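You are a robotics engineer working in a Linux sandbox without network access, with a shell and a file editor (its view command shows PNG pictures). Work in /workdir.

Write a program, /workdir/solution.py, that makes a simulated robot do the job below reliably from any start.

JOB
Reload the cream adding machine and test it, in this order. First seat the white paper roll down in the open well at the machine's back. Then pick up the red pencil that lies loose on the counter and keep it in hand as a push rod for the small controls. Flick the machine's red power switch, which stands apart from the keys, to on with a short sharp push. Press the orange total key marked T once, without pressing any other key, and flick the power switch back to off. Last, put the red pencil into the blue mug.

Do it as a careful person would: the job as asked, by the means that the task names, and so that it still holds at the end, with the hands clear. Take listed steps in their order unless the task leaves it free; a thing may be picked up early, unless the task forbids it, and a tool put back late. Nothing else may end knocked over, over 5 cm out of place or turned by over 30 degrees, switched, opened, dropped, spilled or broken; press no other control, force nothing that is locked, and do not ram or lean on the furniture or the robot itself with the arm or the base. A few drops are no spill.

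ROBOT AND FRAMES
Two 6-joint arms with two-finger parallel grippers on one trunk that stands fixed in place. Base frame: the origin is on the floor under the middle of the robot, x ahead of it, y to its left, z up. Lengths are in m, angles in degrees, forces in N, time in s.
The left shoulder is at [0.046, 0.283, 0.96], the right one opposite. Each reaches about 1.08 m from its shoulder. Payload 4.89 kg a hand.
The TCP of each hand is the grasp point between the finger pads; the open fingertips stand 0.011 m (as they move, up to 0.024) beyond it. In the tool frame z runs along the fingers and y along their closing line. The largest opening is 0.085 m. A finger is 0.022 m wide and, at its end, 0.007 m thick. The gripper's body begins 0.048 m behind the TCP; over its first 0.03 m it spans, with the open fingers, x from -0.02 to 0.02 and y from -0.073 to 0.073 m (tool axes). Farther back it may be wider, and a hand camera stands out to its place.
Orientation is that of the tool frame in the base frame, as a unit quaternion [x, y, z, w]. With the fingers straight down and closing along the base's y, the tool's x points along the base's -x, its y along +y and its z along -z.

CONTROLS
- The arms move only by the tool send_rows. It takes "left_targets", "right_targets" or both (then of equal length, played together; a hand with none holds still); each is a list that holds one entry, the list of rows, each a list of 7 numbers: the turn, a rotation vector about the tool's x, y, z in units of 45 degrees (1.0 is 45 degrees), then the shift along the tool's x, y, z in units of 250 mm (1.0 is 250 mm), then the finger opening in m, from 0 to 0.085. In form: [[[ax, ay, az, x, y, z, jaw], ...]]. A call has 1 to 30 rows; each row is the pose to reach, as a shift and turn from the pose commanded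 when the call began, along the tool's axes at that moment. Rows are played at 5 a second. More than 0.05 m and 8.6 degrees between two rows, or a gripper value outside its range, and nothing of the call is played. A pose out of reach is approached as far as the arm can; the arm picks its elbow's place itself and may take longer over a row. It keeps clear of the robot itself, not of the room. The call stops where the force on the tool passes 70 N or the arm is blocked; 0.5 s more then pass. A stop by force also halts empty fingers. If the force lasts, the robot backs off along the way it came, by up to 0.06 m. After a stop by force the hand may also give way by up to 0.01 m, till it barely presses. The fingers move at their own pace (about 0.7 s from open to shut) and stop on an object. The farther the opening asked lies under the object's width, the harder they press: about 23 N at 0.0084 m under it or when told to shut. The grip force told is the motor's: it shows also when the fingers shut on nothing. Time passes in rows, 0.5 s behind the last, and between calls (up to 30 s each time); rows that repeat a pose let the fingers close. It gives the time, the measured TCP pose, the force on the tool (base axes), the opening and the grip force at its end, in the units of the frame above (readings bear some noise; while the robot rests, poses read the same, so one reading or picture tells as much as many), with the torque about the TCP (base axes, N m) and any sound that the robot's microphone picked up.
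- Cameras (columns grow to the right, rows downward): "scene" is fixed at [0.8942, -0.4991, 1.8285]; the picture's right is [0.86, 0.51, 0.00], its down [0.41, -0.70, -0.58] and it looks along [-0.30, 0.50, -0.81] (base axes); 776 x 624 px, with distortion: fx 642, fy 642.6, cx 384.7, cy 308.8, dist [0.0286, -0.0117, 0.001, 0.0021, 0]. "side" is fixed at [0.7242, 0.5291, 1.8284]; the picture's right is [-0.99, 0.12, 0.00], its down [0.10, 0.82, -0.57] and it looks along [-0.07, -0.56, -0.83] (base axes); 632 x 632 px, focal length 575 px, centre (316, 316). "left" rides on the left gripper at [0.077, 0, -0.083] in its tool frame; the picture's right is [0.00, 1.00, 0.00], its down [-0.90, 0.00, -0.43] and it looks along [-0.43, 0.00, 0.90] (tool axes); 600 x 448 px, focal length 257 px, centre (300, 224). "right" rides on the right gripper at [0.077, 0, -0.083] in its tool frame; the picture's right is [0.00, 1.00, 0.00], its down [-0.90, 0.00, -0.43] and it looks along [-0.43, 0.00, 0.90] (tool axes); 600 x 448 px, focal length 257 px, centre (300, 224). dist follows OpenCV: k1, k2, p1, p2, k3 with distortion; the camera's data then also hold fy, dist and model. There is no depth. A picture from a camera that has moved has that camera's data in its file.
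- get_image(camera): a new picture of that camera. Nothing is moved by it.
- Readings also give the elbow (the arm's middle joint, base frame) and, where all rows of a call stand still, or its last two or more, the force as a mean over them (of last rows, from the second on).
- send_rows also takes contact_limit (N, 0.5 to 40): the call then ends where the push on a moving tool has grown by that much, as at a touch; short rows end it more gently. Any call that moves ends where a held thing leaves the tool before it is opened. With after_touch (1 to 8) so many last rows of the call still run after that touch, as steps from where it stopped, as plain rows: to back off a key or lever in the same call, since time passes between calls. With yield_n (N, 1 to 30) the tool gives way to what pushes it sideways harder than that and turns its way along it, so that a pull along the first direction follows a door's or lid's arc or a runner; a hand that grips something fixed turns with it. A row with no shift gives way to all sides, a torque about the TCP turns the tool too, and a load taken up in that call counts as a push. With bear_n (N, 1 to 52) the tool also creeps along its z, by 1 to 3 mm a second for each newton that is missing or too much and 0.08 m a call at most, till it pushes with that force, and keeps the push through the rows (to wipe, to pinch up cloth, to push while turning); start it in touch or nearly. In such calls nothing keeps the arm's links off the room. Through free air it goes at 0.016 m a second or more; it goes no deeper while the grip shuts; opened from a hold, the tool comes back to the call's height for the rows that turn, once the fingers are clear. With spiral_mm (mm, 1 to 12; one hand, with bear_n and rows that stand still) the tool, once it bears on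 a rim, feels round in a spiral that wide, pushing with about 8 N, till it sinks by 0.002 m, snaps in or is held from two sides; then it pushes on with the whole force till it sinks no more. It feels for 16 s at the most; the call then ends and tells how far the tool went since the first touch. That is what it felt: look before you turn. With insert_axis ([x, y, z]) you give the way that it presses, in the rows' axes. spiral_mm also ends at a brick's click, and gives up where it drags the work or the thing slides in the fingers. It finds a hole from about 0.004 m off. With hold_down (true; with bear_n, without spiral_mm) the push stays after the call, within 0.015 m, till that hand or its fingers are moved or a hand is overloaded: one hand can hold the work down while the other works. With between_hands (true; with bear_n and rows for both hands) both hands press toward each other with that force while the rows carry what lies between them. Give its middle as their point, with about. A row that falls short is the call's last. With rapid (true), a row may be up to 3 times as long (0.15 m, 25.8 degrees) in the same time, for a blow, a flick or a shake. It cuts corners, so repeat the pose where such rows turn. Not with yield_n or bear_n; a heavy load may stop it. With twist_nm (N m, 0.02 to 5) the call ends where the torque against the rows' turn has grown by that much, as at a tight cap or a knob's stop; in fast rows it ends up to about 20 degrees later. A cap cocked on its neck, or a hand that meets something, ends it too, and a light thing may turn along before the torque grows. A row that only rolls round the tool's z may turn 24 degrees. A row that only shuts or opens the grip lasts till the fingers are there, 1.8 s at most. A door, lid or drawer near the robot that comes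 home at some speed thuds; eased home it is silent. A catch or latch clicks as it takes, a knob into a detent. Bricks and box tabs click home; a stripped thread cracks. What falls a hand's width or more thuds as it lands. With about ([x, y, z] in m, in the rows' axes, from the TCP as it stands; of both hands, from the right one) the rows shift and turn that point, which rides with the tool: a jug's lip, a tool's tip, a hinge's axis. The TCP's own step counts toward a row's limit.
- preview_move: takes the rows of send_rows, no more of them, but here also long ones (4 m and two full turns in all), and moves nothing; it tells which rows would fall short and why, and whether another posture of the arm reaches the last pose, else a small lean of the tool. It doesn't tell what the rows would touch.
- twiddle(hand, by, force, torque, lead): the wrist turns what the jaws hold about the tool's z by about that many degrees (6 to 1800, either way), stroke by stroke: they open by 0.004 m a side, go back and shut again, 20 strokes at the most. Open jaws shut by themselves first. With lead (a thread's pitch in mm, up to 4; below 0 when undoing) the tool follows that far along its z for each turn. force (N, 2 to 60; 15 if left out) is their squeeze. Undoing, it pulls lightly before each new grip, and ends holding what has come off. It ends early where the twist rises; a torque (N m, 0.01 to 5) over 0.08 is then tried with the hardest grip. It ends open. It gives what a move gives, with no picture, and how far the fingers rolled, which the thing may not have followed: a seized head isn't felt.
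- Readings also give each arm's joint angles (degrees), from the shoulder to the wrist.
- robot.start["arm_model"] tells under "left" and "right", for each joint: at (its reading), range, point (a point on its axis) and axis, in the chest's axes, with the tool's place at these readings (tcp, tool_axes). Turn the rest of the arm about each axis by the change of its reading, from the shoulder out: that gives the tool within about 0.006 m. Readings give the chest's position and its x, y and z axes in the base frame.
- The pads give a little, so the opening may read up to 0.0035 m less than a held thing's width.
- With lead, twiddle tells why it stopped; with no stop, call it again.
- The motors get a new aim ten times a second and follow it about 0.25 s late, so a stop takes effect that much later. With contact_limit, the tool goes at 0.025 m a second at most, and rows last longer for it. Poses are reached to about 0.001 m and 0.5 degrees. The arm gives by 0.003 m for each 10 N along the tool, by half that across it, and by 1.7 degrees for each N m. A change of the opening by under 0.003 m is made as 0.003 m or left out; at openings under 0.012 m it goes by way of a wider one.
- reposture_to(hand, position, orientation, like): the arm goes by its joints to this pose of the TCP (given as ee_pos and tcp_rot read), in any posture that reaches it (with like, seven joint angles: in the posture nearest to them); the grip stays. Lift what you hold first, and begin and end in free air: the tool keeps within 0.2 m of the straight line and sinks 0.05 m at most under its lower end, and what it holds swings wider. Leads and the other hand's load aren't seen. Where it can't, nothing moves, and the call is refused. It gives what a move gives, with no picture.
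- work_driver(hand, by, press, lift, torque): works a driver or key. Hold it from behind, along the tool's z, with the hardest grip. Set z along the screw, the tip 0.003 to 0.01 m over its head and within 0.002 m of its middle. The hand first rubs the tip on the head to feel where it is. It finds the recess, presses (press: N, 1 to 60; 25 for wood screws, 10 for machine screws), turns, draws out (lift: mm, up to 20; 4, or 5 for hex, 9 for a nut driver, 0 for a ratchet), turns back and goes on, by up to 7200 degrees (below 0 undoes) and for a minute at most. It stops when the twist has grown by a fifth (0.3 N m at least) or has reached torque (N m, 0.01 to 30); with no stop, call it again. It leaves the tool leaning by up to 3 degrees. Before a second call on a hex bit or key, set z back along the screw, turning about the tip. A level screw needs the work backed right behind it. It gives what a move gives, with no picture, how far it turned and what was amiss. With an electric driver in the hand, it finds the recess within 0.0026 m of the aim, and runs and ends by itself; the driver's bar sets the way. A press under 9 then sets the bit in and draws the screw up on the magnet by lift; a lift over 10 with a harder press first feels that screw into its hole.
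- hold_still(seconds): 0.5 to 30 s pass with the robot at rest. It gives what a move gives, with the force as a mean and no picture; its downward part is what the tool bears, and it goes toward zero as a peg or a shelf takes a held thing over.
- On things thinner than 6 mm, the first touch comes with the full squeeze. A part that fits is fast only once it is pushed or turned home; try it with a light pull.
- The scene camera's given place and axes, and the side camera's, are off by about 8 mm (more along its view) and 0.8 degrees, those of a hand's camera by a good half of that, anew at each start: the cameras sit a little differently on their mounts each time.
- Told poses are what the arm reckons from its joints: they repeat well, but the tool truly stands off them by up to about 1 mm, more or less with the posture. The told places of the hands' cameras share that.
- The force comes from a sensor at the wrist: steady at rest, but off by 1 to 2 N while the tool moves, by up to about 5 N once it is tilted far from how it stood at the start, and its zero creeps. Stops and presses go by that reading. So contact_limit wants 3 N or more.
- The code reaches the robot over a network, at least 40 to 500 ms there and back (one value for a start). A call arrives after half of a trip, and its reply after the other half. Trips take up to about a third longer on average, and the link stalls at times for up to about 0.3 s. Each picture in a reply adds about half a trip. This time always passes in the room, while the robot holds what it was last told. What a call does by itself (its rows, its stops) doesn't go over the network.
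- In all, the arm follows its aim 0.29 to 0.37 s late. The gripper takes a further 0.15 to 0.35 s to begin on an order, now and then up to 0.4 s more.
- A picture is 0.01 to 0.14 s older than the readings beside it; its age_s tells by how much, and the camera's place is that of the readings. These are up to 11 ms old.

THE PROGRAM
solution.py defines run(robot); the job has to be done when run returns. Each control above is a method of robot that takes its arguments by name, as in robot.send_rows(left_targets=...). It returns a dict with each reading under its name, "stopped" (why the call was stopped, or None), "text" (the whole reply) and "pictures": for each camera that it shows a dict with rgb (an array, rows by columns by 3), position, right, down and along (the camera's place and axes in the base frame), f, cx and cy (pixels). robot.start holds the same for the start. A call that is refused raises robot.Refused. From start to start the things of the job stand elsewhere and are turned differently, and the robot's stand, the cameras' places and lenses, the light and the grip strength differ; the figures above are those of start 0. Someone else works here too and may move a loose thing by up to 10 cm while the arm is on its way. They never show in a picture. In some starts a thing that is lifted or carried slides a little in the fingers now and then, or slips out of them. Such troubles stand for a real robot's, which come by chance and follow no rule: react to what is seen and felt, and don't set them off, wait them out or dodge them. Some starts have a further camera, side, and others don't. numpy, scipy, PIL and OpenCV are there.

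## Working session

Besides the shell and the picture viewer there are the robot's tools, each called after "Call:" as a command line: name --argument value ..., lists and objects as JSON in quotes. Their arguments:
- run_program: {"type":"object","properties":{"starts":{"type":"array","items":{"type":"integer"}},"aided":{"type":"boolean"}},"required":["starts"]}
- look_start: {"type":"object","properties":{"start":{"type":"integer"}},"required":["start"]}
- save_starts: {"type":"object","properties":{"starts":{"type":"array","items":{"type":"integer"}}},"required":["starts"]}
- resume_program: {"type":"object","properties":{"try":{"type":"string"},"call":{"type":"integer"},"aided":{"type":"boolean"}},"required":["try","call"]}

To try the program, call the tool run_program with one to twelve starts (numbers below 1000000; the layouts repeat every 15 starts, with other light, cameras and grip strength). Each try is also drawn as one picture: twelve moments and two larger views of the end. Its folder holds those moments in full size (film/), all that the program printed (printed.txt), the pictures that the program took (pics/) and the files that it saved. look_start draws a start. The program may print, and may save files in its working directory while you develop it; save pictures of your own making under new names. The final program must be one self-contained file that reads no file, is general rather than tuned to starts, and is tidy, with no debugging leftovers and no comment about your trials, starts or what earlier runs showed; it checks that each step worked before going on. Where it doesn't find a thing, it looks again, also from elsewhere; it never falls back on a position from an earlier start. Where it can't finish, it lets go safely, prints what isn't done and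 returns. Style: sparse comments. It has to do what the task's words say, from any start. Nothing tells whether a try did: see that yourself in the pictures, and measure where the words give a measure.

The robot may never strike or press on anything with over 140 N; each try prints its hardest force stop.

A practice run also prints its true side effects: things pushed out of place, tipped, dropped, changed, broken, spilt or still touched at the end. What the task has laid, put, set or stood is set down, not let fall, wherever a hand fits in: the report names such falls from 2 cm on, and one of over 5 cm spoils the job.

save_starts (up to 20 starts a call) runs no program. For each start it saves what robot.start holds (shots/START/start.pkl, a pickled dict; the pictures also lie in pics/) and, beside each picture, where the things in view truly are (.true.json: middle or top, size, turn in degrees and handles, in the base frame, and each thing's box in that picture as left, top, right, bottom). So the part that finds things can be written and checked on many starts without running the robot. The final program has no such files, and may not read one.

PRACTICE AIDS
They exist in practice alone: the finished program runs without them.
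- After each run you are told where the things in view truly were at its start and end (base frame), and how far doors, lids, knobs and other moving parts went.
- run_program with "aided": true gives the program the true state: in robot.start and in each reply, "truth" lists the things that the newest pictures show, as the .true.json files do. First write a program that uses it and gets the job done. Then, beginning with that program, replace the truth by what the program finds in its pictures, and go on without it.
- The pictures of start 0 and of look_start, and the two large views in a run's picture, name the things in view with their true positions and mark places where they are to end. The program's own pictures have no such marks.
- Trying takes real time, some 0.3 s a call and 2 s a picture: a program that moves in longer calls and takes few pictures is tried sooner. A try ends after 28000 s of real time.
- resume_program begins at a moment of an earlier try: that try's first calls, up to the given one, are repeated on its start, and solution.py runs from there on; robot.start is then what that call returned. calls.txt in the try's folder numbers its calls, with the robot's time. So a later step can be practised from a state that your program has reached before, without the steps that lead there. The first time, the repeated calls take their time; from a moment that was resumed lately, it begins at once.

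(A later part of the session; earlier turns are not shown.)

```bash
cd /workdir; cat > summ.py <<'E'
import json,pickle,glob,sys,os
for s in sorted(int(x) for x in os.listdir('shots')):
    T={}
    for f in glob.glob(f'shots/{s}/pics/*.true.json'):
        for t in json.load(open(f))['things']: T[t['name']]=t
    d=pickle.load(open(f'shots/{s}/start.pkl','rb'))
    print('==',s,list(d['pictures']),d['left_ee_pos'],d['right_ee_pos'],d['chest position'],d['pictures']['scene']['position'],d['pictures']['scene']['rgb'].shape,d['pictures']['left']['rgb'].shape,d['pictures']['left']['f'])
    for n,t in T.items():
        if 'key' in n and 'total' not in n: continue
        print('   ',n,{k:v for k,v in t.items() if k not in('name','box','moves')})
E
python3 summ.py
python3 -c "
import cv2,numpy as np
for g in range(0,3):
    ims=[]
    for s in range(g*6,g*6+6):
        im=cv2.imread(f'shots/{s}/pics/000_scene.png'); im=cv2.resize(im,(660,530)); cv2.putText(im,str(s),(10,30),0,1,(0,255,0),2); ims.append(im)
    cv2.imwrite(f'pics/m{g}.png',np.vstack([np.hstack(ims[:3]),np.hstack(ims[3:])]))
"
```

```text
== 0 ['scene', 'right', 'left', 'side'] [0.5075, 0.2385, 1.2341] [0.452, -0.1433, 1.2426] [0.0, 0.0, 0.9599] [ 0.8942 -0.4991  1.8285] (624, 776, 3) (448, 600, 3) 256.9
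    paper roll {'centre': [0.681, 0.325, 0.909], 'size': [0.06, 0.058, 0.057], 'yaw': -154.0, 'tilt': 0, 'foot_top_z': [0.881, 0.938]}
    adding machine roll well {'top': [0.958, 0.12, 0.896], 'size': [0.15, 0.068], 'yaw': -90.0}
    pencil {'centre': [0.647, -0.013, 0.883], 'size': [0.175, 0.008, 0.007], 'yaw': -81.0, 'tilt': 0, 'foot_top_z': [0.88, 0.887]}
    adding machine switch {'centre': [0.82, 0.064, 0.921], 'handles': [[0.82, 0.064, 0.922]], 'axis': [0.0, -1.0, 0.0], 'now': 0.0, 'shut_open': [0.0, 0.012]}
    adding machine total key {'centre': [0.742, 0.096, 0.917], 'handles': [[0.742, 0.096, 0.92]], 'axis': [0.0, 0.0, -1.0], 'now': -0.0, 'shut_open': [0.0, 0.003]}
    mug {'centre': [0.655, -0.322, 0.927], 'size': [0.116, 0.078, 0.095], 'yaw': -172.0, 'tilt': 0, 'foot_top_z': [0.88, 0.975], 'handles': [[0.602, -0.329, 0.935]]}
    blank card {'centre': [0.685, 0.32, 0.88], 'size': [0.127, 0.076, 0.001], 'yaw': -90.0, 'tilt': 0, 'foot_top_z': [0.88, 0.881]}
== 1 ['scene', 'right', 'left', 'side'] [0.457, 0.3235, 1.2174] [0.4552, -0.1321, 1.2202] [-0.0, -0.0002, 0.96] [ 0.9447 -0.5493  1.6594] (624, 776, 3) (448, 600, 3) 256.9
    paper roll {'centre': [0.727, 0.39, 0.909], 'size': [0.06, 0.058, 0.057], 'yaw': -133.0, 'tilt': 0, 'foot_top_z': [0.881, 0.938]}
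    adding machine roll well {'top': [1.008, 0.17, 0.896], 'size': [0.15, 0.068], 'yaw': -90.0}
    pencil {'centre': [0.803, -0.014, 0.883], 'size': [0.175, 0.008, 0.007], 'yaw': -13.0, 'tilt': 0, 'foot_top_z': [0.88, 0.887]}
    adding machine switch {'centre': [0.87, 0.114, 0.921], 'handles': [[0.87, 0.114, 0.922]], 'axis': [0.0, -1.0, 0.0], 'now': 0.0, 'shut_open': [0.0, 0.012]}
    adding machine total key {'centre': [0.792, 0.146, 0.917], 'handles': [[0.792, 0.146, 0.92]], 'axis': [0.0, 0.0, -1.0], 'now': -0.0, 'shut_open': [0.0, 0.003]}
    mug {'centre': [0.697, -0.144, 0.927], 'size': [0.116, 0.078, 0.095], 'yaw': 118.0, 'tilt': 0, 'foot_top_z': [0.88, 0.975], 'handles': [[0.672, -0.097, 0.935]]}
    blank card {'centre': [0.735, 0.37, 0.88], 'size': [0.127, 0.076, 0.001], 'yaw': -90.0, 'tilt': 0, 'foot_top_z': [0.88, 0.881]}
== 2 ['scene', 'right', 'left', 'side'] [0.4194, 0.2208, 1.2648] [0.4403, -0.175, 1.248] [0.0, -0.0002, 0.96] [ 0.9962 -0.4382  1.7623] (624, 776, 3) (448, 600, 3) 256.9
    paper roll {'centre': [0.736, 0.337, 0.909], 'size': [0.06, 0.058, 0.057], 'yaw': -52.0, 'tilt': 0, 'foot_top_z': [0.881, 0.938]}
    adding machine roll well {'top': [1.008, 0.12, 0.896], 'size': [0.15, 0.068], 'yaw': -90.0}
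    pencil {'centre': [0.689, -0.005, 0.883], 'size': [0.175, 0.008, 0.007], 'yaw': 79.0, 'tilt': 0, 'foot_top_z': [0.88, 0.887]}
    adding machine switch {'centre': [0.87, 0.064, 0.921], 'handles': [[0.87, 0.064, 0.922]], 'axis': [0.0, -1.0, 0.0], 'now': 0.0, 'shut_open': [0.0, 0.012]}
    adding machine total key {'centre': [0.792, 0.096, 0.917], 'handles': [[0.792, 0.096, 0.92]], 'axis': [0.0, 0.0, -1.0], 'now': -0.0, 'shut_open': [0.0, 0.003]}
    mug {'centre': [0.693, -0.222, 0.927], 'size': [0.116, 0.078, 0.095], 'yaw': -85.0, 'tilt': 0, 'foot_top_z': [0.88, 0.975], 'handles': [[0.698, -0.275, 0.935]]}
== 3 ['scene', 'right', 'left', 'side'] [0.5133, 0.2249, 1.192] [0.4333, -0.1913, 1.2543] [-0.0, 0.0001, 0.9601] [0.8332 0.5971 1.7882] (624, 776, 3) (448, 600, 3) 256.9
    paper roll {'centre': [0.75, 0.35, 0.909], 'size': [0.06, 0.058, 0.057], 'yaw': 0.0, 'tilt': 0, 'foot_top_z': [0.881, 0.938]}
    adding machine roll well {'top': [1.008, 0.12, 0.896], 'size': [0.15, 0.068], 'yaw': -90.0}
    pencil {'centre': [0.78, -0.053, 0.883], 'size': [0.175, 0.008, 0.007], 'yaw': 3.0, 'tilt': 0, 'foot_top_z': [0.88, 0.887]}
    adding machine switch {'centre': [0.87, 0.064, 0.921], 'handles': [[0.87, 0.064, 0.922]], 'axis': [0.0, -1.0, 0.0], 'now': 0.0, 'shut_open': [0.0, 0.012]}
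    adding machine total key {'centre': [0.792, 0.096, 0.917], 'handles': [[0.792, 0.096, 0.92]], 'axis': [0.0, 0.0, -1.0], 'now': -0.0, 'shut_open': [0.0, 0.003]}
    mug {'centre': [0.7, -0.214, 0.927], 'size': [0.116, 0.078, 0.095], 'yaw': 84.0, 'tilt': 0, 'foot_top_z': [0.88, 0.975], 'handles': [[0.705, -0.161, 0.935]]}
    blank card {'centre': [0.735, 0.32, 0.88], 'size': [0.127, 0.076, 0.001], 'yaw': -90.0, 'tilt': 0, 'foot_top_z': [0.88, 0.881]}
== 4 ['scene', 'right', 'left', 'side'] [0.4235, 0.2136, 1.2788] [0.5235, -0.2008, 1.1858] [0.0001, 0.0, 0.9601] [ 0.6108 -0.5174  1.6553] (624, 776, 3) (448, 600, 3) 256.9
    paper roll {'centre': [0.75, 0.35, 0.909], 'size': [0.06, 0.058, 0.057], 'yaw': 0.0, 'tilt': 0, 'foot_top_z': [0.881, 0.938]}
    adding machine roll well {'top': [1.008, 0.12, 0.896], 'size': [0.15, 0.068], 'yaw': -90.0}
    pencil {'centre': [0.801, -0.007, 0.883], 'size': [0.175, 0.008, 0.007], 'yaw': -14.0, 'tilt': 0, 'foot_top_z': [0.88, 0.887]}
    adding machine switch {'centre': [0.87, 0.064, 0.921], 'handles': [[0.87, 0.064, 0.922]], 'axis': [0.0, -1.0, 0.0], 'now': 0.0, 'shut_open': [0.0, 0.012]}
    adding machine total key {'centre': [0.792, 0.096, 0.917], 'handles': [[0.792, 0.096, 0.92]], 'axis': [0.0, 0.0, -1.0], 'now': -0.0, 'shut_open': [0.0, 0.003]}
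    mug {'centre': [0.695, -0.126, 0.927], 'size': [0.116, 0.078, 0.095], 'yaw': -96.0, 'tilt': 0, 'foot_top_z': [0.88, 0.975], 'handles': [[0.689, -0.179, 0.935]]}
    luggage tag pouch {'centre': [0.73, -0.41, 0.88], 'size': [0.066, 0.09, 0.001], 'yaw': -90.0, 'tilt': 0, 'foot_top_z': [0.88, 0.881]}
== 5 ['scene', 'right', 'left', 'side'] [0.4874, 0.2768, 1.2287] [0.3653, -0.1316, 1.2626] [-0.0, 0.0, 0.9598] [0.5251 0.6289 1.754 ] (624, 776, 3) (448, 600, 3) 256.9
    paper roll {'centre': [0.693, 0.323, 0.909], 'size': [0.06, 0.058, 0.057], 'yaw': 158.0, 'tilt': 0, 'foot_top_z': [0.881, 0.938]}
    adding machine roll well {'top': [0.958, 0.12, 0.896], 'size': [0.15, 0.068], 'yaw': -90.0}
    pencil {'centre': [0.625, 0.039, 0.883], 'size': [0.175, 0.008, 0.007], 'yaw': -98.0, 'tilt': 0, 'foot_top_z': [0.88, 0.887]}
    adding machine switch {'centre': [0.82, 0.064, 0.921], 'handles': [[0.82, 0.064, 0.922]], 'axis': [0.0, -1.0, 0.0], 'now': 0.0, 'shut_open': [0.0, 0.012]}
    adding machine total key {'centre': [0.742, 0.096, 0.917], 'handles': [[0.742, 0.096, 0.92]], 'axis': [0.0, 0.0, -1.0], 'now': -0.0, 'shut_open': [0.0, 0.003]}
    mug {'centre': [0.648, -0.162, 0.927], 'size': [0.116, 0.078, 0.095], 'yaw': 0.0, 'tilt': 0, 'foot_top_z': [0.88, 0.975], 'handles': [[0.701, -0.162, 0.935]]}
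    blank card {'centre': [0.685, 0.32, 0.88], 'size': [0.127, 0.076, 0.001], 'yaw': -90.0, 'tilt': 0, 'foot_top_z': [0.88, 0.881]}
== 6 ['scene', 'right', 'left', 'side'] [0.4957, 0.262, 1.2237] [0.3567, -0.1513, 1.2725] [-0.0002, -0.0001, 0.96] [0.8083 0.6094 1.7702] (624, 776, 3) (448, 600, 3) 256.9
    paper roll {'centre': [0.7, 0.35, 0.909], 'size': [0.06, 0.058, 0.057], 'yaw': 0.0, 'tilt': 0, 'foot_top_z': [0.881, 0.938]}
    adding machine roll well {'top': [0.958, 0.12, 0.896], 'size': [0.15, 0.068], 'yaw': -90.0}
    pencil {'centre': [0.689, -0.036, 0.883], 'size': [0.175, 0.008, 0.007], 'yaw': -19.0, 'tilt': 0, 'foot_top_z': [0.88, 0.887]}
    adding machine switch {'centre': [0.82, 0.064, 0.921], 'handles': [[0.82, 0.064, 0.922]], 'axis': [0.0, -1.0, 0.0], 'now': 0.0, 'shut_open': [0.0, 0.012]}
    adding machine total key {'centre': [0.742, 0.096, 0.917], 'handles': [[0.742, 0.096, 0.92]], 'axis': [0.0, 0.0, -1.0], 'now': -0.0, 'shut_open': [0.0, 0.003]}
    mug {'centre': [0.642, -0.299, 0.927], 'size': [0.116, 0.078, 0.095], 'yaw': 87.0, 'tilt': 0, 'foot_top_z': [0.88, 0.975], 'handles': [[0.644, -0.246, 0.935]]}
    blank card {'centre': [0.775, 0.32, 0.88], 'size': [0.127, 0.076, 0.001], 'yaw': -90.0, 'tilt': 0, 'foot_top_z': [0.88, 0.881]}
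== 7 ['scene', 'right', 'left', 'side'] [0.5281, 0.2824, 1.2251] [0.452, -0.1438, 1.2225] [0.0001, -0.0001, 0.9601] [0.9082 0.6853 1.6518] (624, 776, 3) (448, 600, 3) 256.9
    paper roll {'centre': [0.7, 0.35, 0.909], 'size': [0.06, 0.058, 0.057], 'yaw': 0.0, 'tilt': 0, 'foot_top_z': [0.881, 0.938]}
    adding machine roll well {'top': [0.958, 0.12, 0.896], 'size': [0.15, 0.068], 'yaw': -90.0}
    pencil {'centre': [0.637, -0.013, 0.883], 'size': [0.175, 0.008, 0.007], 'yaw': -114.0, 'tilt': 0, 'foot_top_z': [0.88, 0.887]}
    adding machine switch {'centre': [0.82, 0.064, 0.921], 'handles': [[0.82, 0.064, 0.922]], 'axis': [0.0, -1.0, 0.0], 'now': 0.0, 'shut_open': [0.0, 0.012]}
    adding machine total key {'centre': [0.742, 0.096, 0.917], 'handles': [[0.742, 0.096, 0.92]], 'axis': [0.0, 0.0, -1.0], 'now': -0.0, 'shut_open': [0.0, 0.003]}
    mug {'centre': [0.646, -0.248, 0.927], 'size': [0.116, 0.078, 0.095], 'yaw': -84.0, 'tilt': 0, 'foot_top_z': [0.88, 0.975], 'handles': [[0.652, -0.301, 0.935]]}
    blank card {'centre': [0.775, 0.32, 0.88], 'size': [0.127, 0.076, 0.001], 'yaw': -90.0, 'tilt': 0, 'foot_top_z': [0.88, 0.881]}
== 8 ['scene', 'right', 'left', 'side'] [0.4219, 0.2182, 1.2831] [0.367, -0.1265, 1.2543] [-0.0001, 0.0002, 0.96] [ 0.8514 -0.838   1.9368] (624, 776, 3) (448, 600, 3) 256.9
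    paper roll {'centre': [0.75, 0.35, 0.909], 'size': [0.06, 0.058, 0.057], 'yaw': 0.0, 'tilt': 0, 'foot_top_z': [0.881, 0.938]}
    adding machine roll well {'top': [1.008, 0.12, 0.896], 'size': [0.15, 0.068], 'yaw': -90.0}
    pencil {'centre': [0.764, -0.051, 0.883], 'size': [0.175, 0.008, 0.007], 'yaw': -20.0, 'tilt': 0, 'foot_top_z': [0.88, 0.887]}
    adding machine switch {'centre': [0.87, 0.064, 0.921], 'handles': [[0.87, 0.064, 0.922]], 'axis': [0.0, -1.0, 0.0], 'now': 0.0, 'shut_open': [0.0, 0.012]}
    adding machine total key {'centre': [0.792, 0.096, 0.917], 'handles': [[0.792, 0.096, 0.92]], 'axis': [0.0, 0.0, -1.0], 'now': -0.0, 'shut_open': [0.0, 0.003]}
    mug {'centre': [0.696, -0.263, 0.927], 'size': [0.116, 0.078, 0.095], 'yaw': -81.0, 'tilt': 0, 'foot_top_z': [0.88, 0.975], 'handles': [[0.704, -0.316, 0.935]]}
== 9 ['scene', 'right', 'left', 'side'] [0.4842, 0.2827, 1.2529] [0.3634, -0.135, 1.2669] [0.0001, -0.0001, 0.96] [ 0.8691 -0.5746  1.7104] (624, 776, 3) (448, 600, 3) 256.9
    paper roll {'centre': [0.743, 0.408, 0.909], 'size': [0.06, 0.058, 0.057], 'yaw': 168.0, 'tilt': 1, 'foot_top_z': [0.88, 0.938]}
    adding machine roll well {'top': [1.008, 0.12, 0.896], 'size': [0.15, 0.068], 'yaw': -90.0}
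    pencil {'centre': [0.736, 0.022, 0.883], 'size': [0.175, 0.008, 0.007], 'yaw': -83.0, 'tilt': 0, 'foot_top_z': [0.88, 0.887]}
    adding machine switch {'centre': [0.87, 0.064, 0.921], 'handles': [[0.87, 0.064, 0.922]], 'axis': [0.0, -1.0, 0.0], 'now': 0.0, 'shut_open': [0.0, 0.012]}
    adding machine total key {'centre': [0.792, 0.096, 0.917], 'handles': [[0.792, 0.096, 0.92]], 'axis': [0.0, 0.0, -1.0], 'now': -0.0, 'shut_open': [0.0, 0.003]}
    mug {'centre': [0.7, -0.291, 0.927], 'size': [0.116, 0.078, 0.095], 'yaw': -132.0, 'tilt': 0, 'foot_top_z': [0.88, 0.975], 'handles': [[0.664, -0.331, 0.935]]}
== 10 ['scene', 'right', 'left', 'side'] [0.4048, 0.2473, 1.2815] [0.3786, -0.0856, 1.2302] [0.0, 0.0001, 0.96] [ 0.8209 -0.5815  1.5732] (624, 776, 3) (448, 600, 3) 256.9
    paper roll {'centre': [0.75, 0.4, 0.909], 'size': [0.06, 0.058, 0.057], 'yaw': 0.0, 'tilt': 0, 'foot_top_z': [0.881, 0.938]}
    adding machine roll well {'top': [1.008, 0.17, 0.896], 'size': [0.15, 0.068], 'yaw': -90.0}
    pencil {'centre': [0.74, 0.127, 0.883], 'size': [0.175, 0.008, 0.007], 'yaw': 94.0, 'tilt': 0, 'foot_top_z': [0.88, 0.887]}
    adding machine switch {'centre': [0.87, 0.114, 0.921], 'handles': [[0.87, 0.114, 0.922]], 'axis': [0.0, -1.0, 0.0], 'now': 0.0, 'shut_open': [0.0, 0.012]}
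    adding machine total key {'centre': [0.792, 0.146, 0.917], 'handles': [[0.792, 0.146, 0.92]], 'axis': [0.0, 0.0, -1.0], 'now': -0.0, 'shut_open': [0.0, 0.003]}
    mug {'centre': [0.696, -0.136, 0.927], 'size': [0.116, 0.078, 0.095], 'yaw': -83.0, 'tilt': 0, 'foot_top_z': [0.88, 0.975], 'handles': [[0.703, -0.189, 0.935]]}
== 11 ['scene', 'right', 'left', 'side'] [0.4413, 0.1746, 1.2384] [0.4396, -0.1791, 1.2349] [0.0002, 0.0, 0.96] [ 0.6618 -0.5415  1.8181] (624, 776, 3) (448, 600, 3) 256.9
    paper roll {'centre': [0.75, 0.35, 0.909], 'size': [0.06, 0.058, 0.057], 'yaw': 0.0, 'tilt': 0, 'foot_top_z': [0.881, 0.938]}
    adding machine roll well {'top': [1.008, 0.12, 0.896], 'size': [0.15, 0.068], 'yaw': -90.0}
    pencil {'centre': [0.826, -0.014, 0.883], 'size': [0.175, 0.008, 0.007], 'yaw': -7.0, 'tilt': 0, 'foot_top_z': [0.88, 0.887]}
    adding machine switch {'centre': [0.87, 0.064, 0.921], 'handles': [[0.87, 0.064, 0.922]], 'axis': [0.0, -1.0, 0.0], 'now': 0.0, 'shut_open': [0.0, 0.012]}
    adding machine total key {'centre': [0.792, 0.096, 0.917], 'handles': [[0.792, 0.096, 0.92]], 'axis': [0.0, 0.0, -1.0], 'now': -0.0, 'shut_open': [0.0, 0.003]}
    mug {'centre': [0.698, -0.291, 0.927], 'size': [0.116, 0.078, 0.095], 'yaw': 91.0, 'tilt': 0, 'foot_top_z': [0.88, 0.975], 'handles': [[0.697, -0.238, 0.935]]}
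== 12 ['scene', 'right', 'left', 'side'] [0.496, 0.2611, 1.22] [0.4436, -0.1689, 1.2155] [-0.0002, -0.0, 0.9601] [0.8939 0.5733 1.804 ] (624, 776, 3) (448, 600, 3) 256.9
    paper roll {'centre': [0.747, 0.335, 0.909], 'size': [0.06, 0.058, 0.057], 'yaw': 12.0, 'tilt': 0, 'foot_top_z': [0.881, 0.938]}
    adding machine roll well {'top': [1.008, 0.12, 0.896], 'size': [0.15, 0.068], 'yaw': -90.0}
    pencil {'centre': [0.842, -0.067, 0.883], 'size': [0.175, 0.008, 0.007], 'yaw': 6.0, 'tilt': 0, 'foot_top_z': [0.88, 0.887]}
    adding machine switch {'centre': [0.87, 0.064, 0.921], 'handles': [[0.87, 0.064, 0.922]], 'axis': [0.0, -1.0, 0.0], 'now': 0.0, 'shut_open': [0.0, 0.012]}
    adding machine total key {'centre': [0.792, 0.096, 0.917], 'handles': [[0.792, 0.096, 0.92]], 'axis': [0.0, 0.0, -1.0], 'now': -0.0, 'shut_open': [0.0, 0.003]}
    mug {'centre': [0.698, -0.162, 0.927], 'size': [0.116, 0.078, 0.095], 'yaw': 0.0, 'tilt': 0, 'foot_top_z': [0.88, 0.975], 'handles': [[0.751, -0.162, 0.935]]}
    blank card {'centre': [0.735, 0.32, 0.88], 'size': [0.127, 0.076, 0.001], 'yaw': -90.0, 'tilt': 0, 'foot_top_z': [0.88, 0.881]}
== 13 ['scene', 'right', 'left', 'side'] [0.5849, 0.4063, 1.1884] [0.4437, -0.1679, 1.2278] [0.0002, -0.0001, 0.96] [ 0.5763 -0.6256  1.6405] (624, 776, 3) (448, 600, 3) 256.9
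    paper roll {'centre': [0.7, 0.35, 0.909], 'size': [0.06, 0.058, 0.057], 'yaw': 0.0, 'tilt': 0, 'foot_top_z': [0.881, 0.938]}
    adding machine roll well {'top': [0.958, 0.12, 0.896], 'size': [0.15, 0.068], 'yaw': -90.0}
    pencil {'centre': [0.67, 0.131, 0.883], 'size': [0.175, 0.008, 0.007], 'yaw': -105.0, 'tilt': 0, 'foot_top_z': [0.88, 0.887]}
    adding machine switch {'centre': [0.82, 0.064, 0.921], 'handles': [[0.82, 0.064, 0.922]], 'axis': [0.0, -1.0, 0.0], 'now': 0.0, 'shut_open': [0.0, 0.012]}
    adding machine total key {'centre': [0.742, 0.096, 0.917], 'handles': [[0.742, 0.096, 0.92]], 'axis': [0.0, 0.0, -1.0], 'now': -0.0, 'shut_open': [0.0, 0.003]}
    mug {'centre': [0.636, -0.179, 0.927], 'size': [0.116, 0.078, 0.095], 'yaw': 89.0, 'tilt': 0, 'foot_top_z': [0.88, 0.975], 'handles': [[0.637, -0.126, 0.935]]}
    blank card {'centre': [0.685, 0.32, 0.88], 'size': [0.127, 0.076, 0.001], 'yaw': -90.0, 'tilt': 0, 'foot_top_z': [0.88, 0.881]}
== 14 ['scene', 'right', 'left', 'side'] [0.4244, 0.2128, 1.246] [0.3746, -0.1033, 1.2359] [-0.0001, 0.0001, 0.9597] [0.7153 0.7655 1.5658] (624, 776, 3) (448, 600, 3) 256.9
    paper roll {'centre': [0.738, 0.359, 0.909], 'size': [0.06, 0.058, 0.057], 'yaw': -9.0, 'tilt': 0, 'foot_top_z': [0.881, 0.938]}
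    adding machine roll well {'top': [1.008, 0.12, 0.896], 'size': [0.15, 0.068], 'yaw': -90.0}
    pencil {'centre': [0.877, -0.052, 0.883], 'size': [0.175, 0.008, 0.007], 'yaw': -174.0, 'tilt': 0, 'foot_top_z': [0.88, 0.887]}
    adding machine switch {'centre': [0.87, 0.064, 0.921], 'handles': [[0.87, 0.064, 0.922]], 'axis': [0.0, -1.0, 0.0], 'now': 0.0, 'shut_open': [0.0, 0.012]}
    adding machine total key {'centre': [0.792, 0.096, 0.917], 'handles': [[0.792, 0.096, 0.92]], 'axis': [0.0, 0.0, -1.0], 'now': -0.0, 'shut_open': [0.0, 0.003]}
    mug {'centre': [0.705, -0.26, 0.927], 'size': [0.116, 0.078, 0.095], 'yaw': 133.0, 'tilt': 0, 'foot_top_z': [0.88, 0.975], 'handles': [[0.668, -0.221, 0.935]]}
== 15 ['scene', 'right', 'left', 'side'] [0.4968, 0.2588, 1.2437] [0.4496, -0.1524, 1.2003] [-0.0002, -0.0, 0.9599] [0.9565 0.7422 1.5473] (624, 776, 3) (448, 600, 3) 256.9
    paper roll {'centre': [0.681, 0.325, 0.909], 'size': [0.06, 0.058, 0.057], 'yaw': -154.0, 'tilt': 0, 'foot_top_z': [0.881, 0.938]}
    adding machine roll well {'top': [0.958, 0.12, 0.896], 'size': [0.15, 0.068], 'yaw': -90.0}
    pencil {'centre': [0.647, -0.013, 0.883], 'size': [0.175, 0.008, 0.007], 'yaw': -81.0, 'tilt': 0, 'foot_top_z': [0.88, 0.887]}
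    adding machine switch {'centre': [0.82, 0.064, 0.921], 'handles': [[0.82, 0.064, 0.922]], 'axis': [0.0, -1.0, 0.0], 'now': 0.0, 'shut_open': [0.0, 0.012]}
    adding machine total key {'centre': [0.742, 0.096, 0.917], 'handles': [[0.742, 0.096, 0.92]], 'axis': [0.0, 0.0, -1.0], 'now': -0.0, 'shut_open': [0.0, 0.003]}
    mug {'centre': [0.655, -0.322, 0.927], 'size': [0.116, 0.078, 0.095], 'yaw': -172.0, 'tilt': 0, 'foot_top_z': [0.88, 0.975], 'handles': [[0.602, -0.329, 0.935]]}
    blank card {'centre': [0.685, 0.32, 0.88], 'size': [0.127, 0.076, 0.001], 'yaw': -90.0, 'tilt': 0, 'foot_top_z': [0.88, 0.881]}
== 16 ['scene', 'right', 'left', 'side'] [0.4873, 0.2771, 1.2189] [0.372, -0.1115, 1.2773] [0.0001, -0.0, 0.9602] [0.7488 0.6877 1.7572] (624, 776, 3) (448, 600, 3) 256.9
    paper roll {'centre': [0.727, 0.39, 0.909], 'size': [0.06, 0.058, 0.057], 'yaw': -133.0, 'tilt': 0, 'foot_top_z': [0.881, 0.938]}
    adding machine roll well {'top': [1.008, 0.17, 0.896], 'size': [0.15, 0.068], 'yaw': -90.0}
    pencil {'centre': [0.803, -0.014, 0.883], 'size': [0.175, 0.008, 0.007], 'yaw': -13.0, 'tilt': 0, 'foot_top_z': [0.88, 0.887]}
    adding machine switch {'centre': [0.87, 0.114, 0.921], 'handles': [[0.87, 0.114, 0.922]], 'axis': [0.0, -1.0, 0.0], 'now': 0.0, 'shut_open': [0.0, 0.012]}
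    adding machine total key {'centre': [0.792, 0.146, 0.917], 'handles': [[0.792, 0.146, 0.92]], 'axis': [0.0, 0.0, -1.0], 'now': -0.0, 'shut_open': [0.0, 0.003]}
    mug {'centre': [0.697, -0.144, 0.927], 'size': [0.116, 0.078, 0.095], 'yaw': 118.0, 'tilt': 0, 'foot_top_z': [0.88, 0.975], 'handles': [[0.672, -0.097, 0.935]]}
    blank card {'centre': [0.735, 0.37, 0.88], 'size': [0.127, 0.076, 0.001], 'yaw': -90.0, 'tilt': 0, 'foot_top_z': [0.88, 0.881]}
== 17 ['scene', 'right', 'left', 'side'] [0.4708, 0.3046, 1.2594] [0.5496, -0.2306, 1.1959] [0.0002, -0.0001, 0.96] [0.9677 0.7561 1.5573] (624, 776, 3) (448, 600, 3) 256.9
    paper roll {'centre': [0.736, 0.337, 0.909], 'size': [0.06, 0.058, 0.057], 'yaw': -52.0, 'tilt': 0, 'foot_top_z': [0.881, 0.938]}
    adding machine roll well {'top': [1.008, 0.12, 0.896], 'size': [0.15, 0.068], 'yaw': -90.0}
    pencil {'centre': [0.689, -0.005, 0.883], 'size': [0.175, 0.008, 0.007], 'yaw': 79.0, 'tilt': 0, 'foot_top_z': [0.88, 0.887]}
    adding machine switch {'centre': [0.87, 0.064, 0.921], 'handles': [[0.87, 0.064, 0.922]], 'axis': [0.0, -1.0, 0.0], 'now': 0.0, 'shut_open': [0.0, 0.012]}
    adding machine total key {'centre': [0.792, 0.096, 0.917], 'handles': [[0.792, 0.096, 0.92]], 'axis': [0.0, 0.0, -1.0], 'now': -0.0, 'shut_open': [0.0, 0.003]}
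    mug {'centre': [0.693, -0.222, 0.927], 'size': [0.116, 0.078, 0.095], 'yaw': -85.0, 'tilt': 0, 'foot_top_z': [0.88, 0.975], 'handles': [[0.698, -0.275, 0.935]]}
    luggage tag pouch {'centre': [0.73, -0.41, 0.88], 'size': [0.066, 0.09, 0.001], 'yaw': -90.0, 'tilt': 0, 'foot_top_z': [0.88, 0.881]}
    laminator front upper roller {'centre': [0.888, -0.22, 0.917], 'axis': [0.0, -1.0, 0.0], 'pivot': [0.888, -0.22, 0.917], 'now': -0.0, 'shut_open': [0.0, 360.0]}
    laminator switch {'centre': [0.91, -0.129, 0.962], 'handles': [[0.91, -0.129, 0.963]], 'axis': [0.0, -1.0, 0.0], 'now': 0.0, 'shut_open': [0.0, 0.012]}
== 18 ['scene', 'right', 'left', 'side'] [0.3599, 0.146, 1.2668] [0.451, -0.147, 1.2139] [-0.0001, 0.0, 0.9599] [ 0.9206 -0.5443  1.6811] (624, 776, 3) (448, 600, 3) 256.9
    paper roll {'centre': [0.75, 0.35, 0.909], 'size': [0.06, 0.058, 0.057], 'yaw': 0.0, 'tilt': 0, 'foot_top_z': [0.881, 0.938]}
    adding machine roll well {'top': [1.008, 0.12, 0.896], 'size': [0.15, 0.068], 'yaw': -90.0}
    pencil {'centre': [0.78, -0.053, 0.883], 'size': [0.175, 0.008, 0.007], 'yaw': 3.0, 'tilt': 0, 'foot_top_z': [0.88, 0.887]}
    adding machine switch {'centre': [0.87, 0.064, 0.921], 'handles': [[0.87, 0.064, 0.922]], 'axis': [0.0, -1.0, 0.0], 'now': 0.0, 'shut_open': [0.0, 0.012]}
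    adding machine total key {'centre': [0.792, 0.096, 0.917], 'handles': [[0.792, 0.096, 0.92]], 'axis': [0.0, 0.0, -1.0], 'now': -0.0, 'shut_open': [0.0, 0.003]}
    mug {'centre': [0.7, -0.214, 0.927], 'size': [0.116, 0.078, 0.095], 'yaw': 84.0, 'tilt': 0, 'foot_top_z': [0.88, 0.975], 'handles': [[0.705, -0.161, 0.935]]}
== 19 ['scene', 'right', 'left', 'side'] [0.4732, 0.3004, 1.2672] [0.4457, -0.1627, 1.2272] [-0.0, 0.0001, 0.9601] [0.9428 0.7138 1.6527] (624, 776, 3) (448, 600, 3) 256.9
    paper roll {'centre': [0.75, 0.35, 0.909], 'size': [0.06, 0.058, 0.057], 'yaw': 0.0, 'tilt': 0, 'foot_top_z': [0.881, 0.938]}
    adding machine roll well {'top': [1.008, 0.12, 0.896], 'size': [0.15, 0.068], 'yaw': -90.0}
    pencil {'centre': [0.801, -0.007, 0.883], 'size': [0.175, 0.008, 0.007], 'yaw': -14.0, 'tilt': 0, 'foot_top_z': [0.88, 0.887]}
    adding machine switch {'centre': [0.87, 0.064, 0.921], 'handles': [[0.87, 0.064, 0.922]], 'axis': [0.0, -1.0, 0.0], 'now': 0.0, 'shut_open': [0.0, 0.012]}
    adding machine total key {'centre': [0.792, 0.096, 0.917], 'handles': [[0.792, 0.096, 0.92]], 'axis': [0.0, 0.0, -1.0], 'now': -0.0, 'shut_open': [0.0, 0.003]}
    mug {'centre': [0.695, -0.126, 0.927], 'size': [0.116, 0.078, 0.095], 'yaw': -96.0, 'tilt': 0, 'foot_top_z': [0.88, 0.975], 'handles': [[0.689, -0.179, 0.935]]}
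```

View /workdir/pics/m0.png

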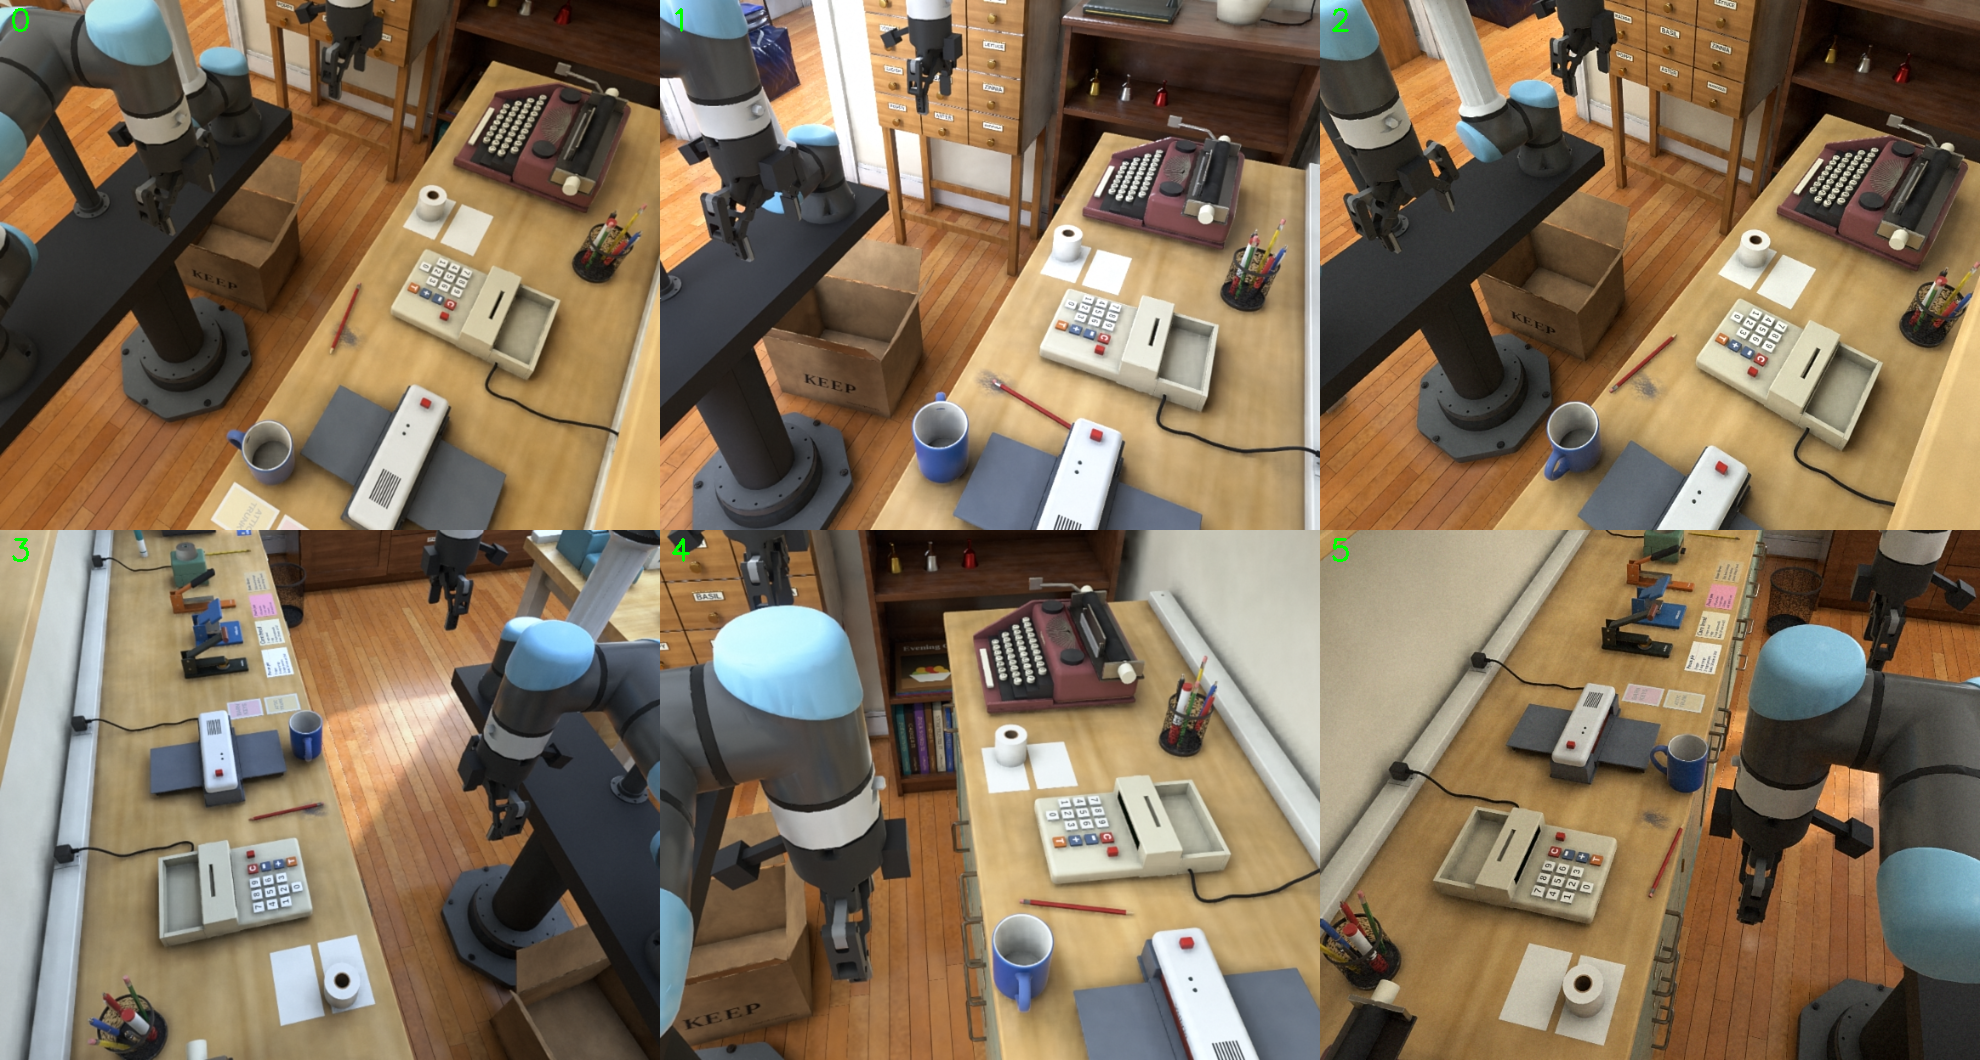

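View /workdir/pics/m1.png

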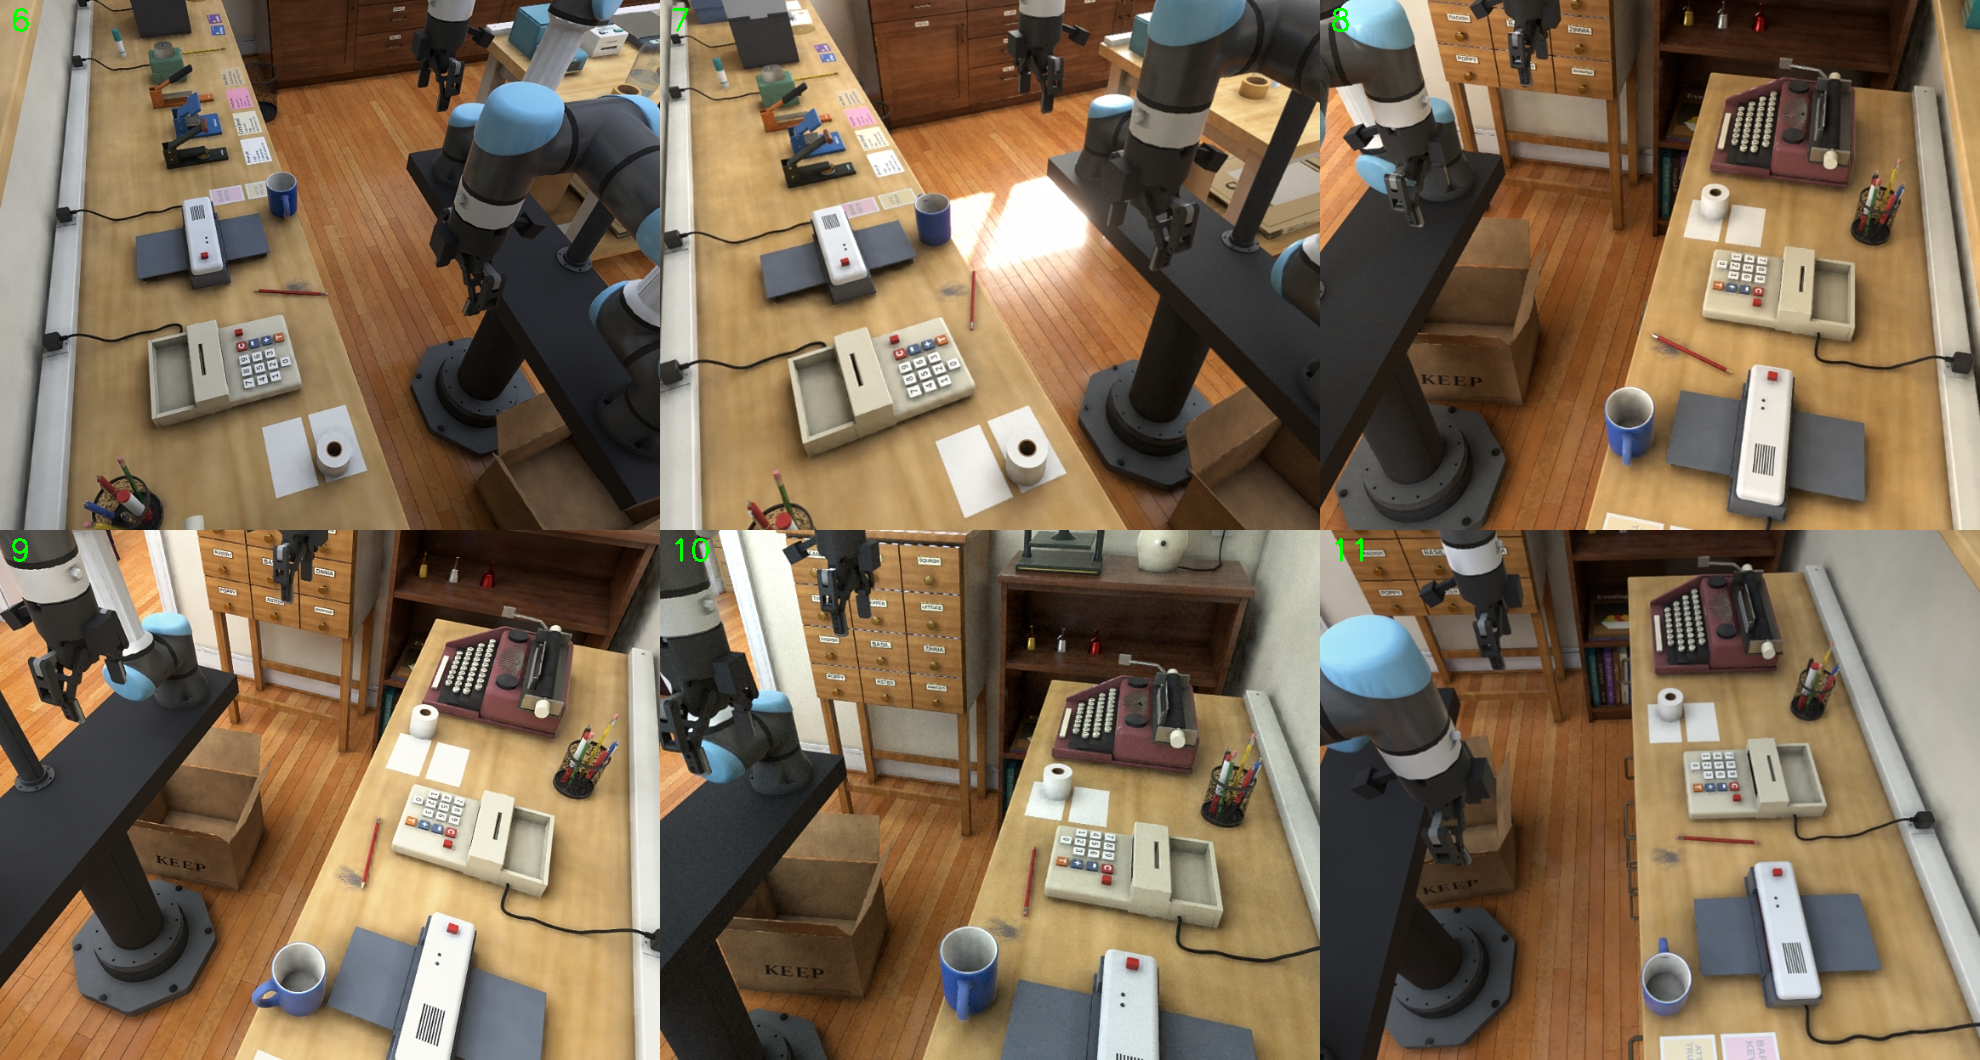

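```bash
cd /workdir; python3 -c "
import cv2,numpy as np,json
ims=[]
for s,c in [(1,'scene'),(4,'scene'),(10,'scene'),(14,'scene'),(15,'scene'),(17,'scene')]:
    im=cv2.imread(f'shots/{s}/pics/000_{c}.png')
    T={t['name']:t for t in json.load(open(f'shots/{s}/pics/000_{c}.true.json'))['things']}
    b=T['adding machine switch']['box']; x,y=(b[0]+b[2])//2,(b[1]+b[3])//2
    p=cv2.getRectSubPix(im,(260,200),(x+(20 if s<12 else -20),y+(-20 if s<12 else 40)))
    ims.append(cv2.resize(p,None,fx=2.5,fy=2.5,interpolation=cv2.INTER_CUBIC))
cv2.imwrite('pics/z.png',np.vstack([np.hstack(ims[:3]),np.hstack(ims[3:])]))
"
```

```text
(no output)
```

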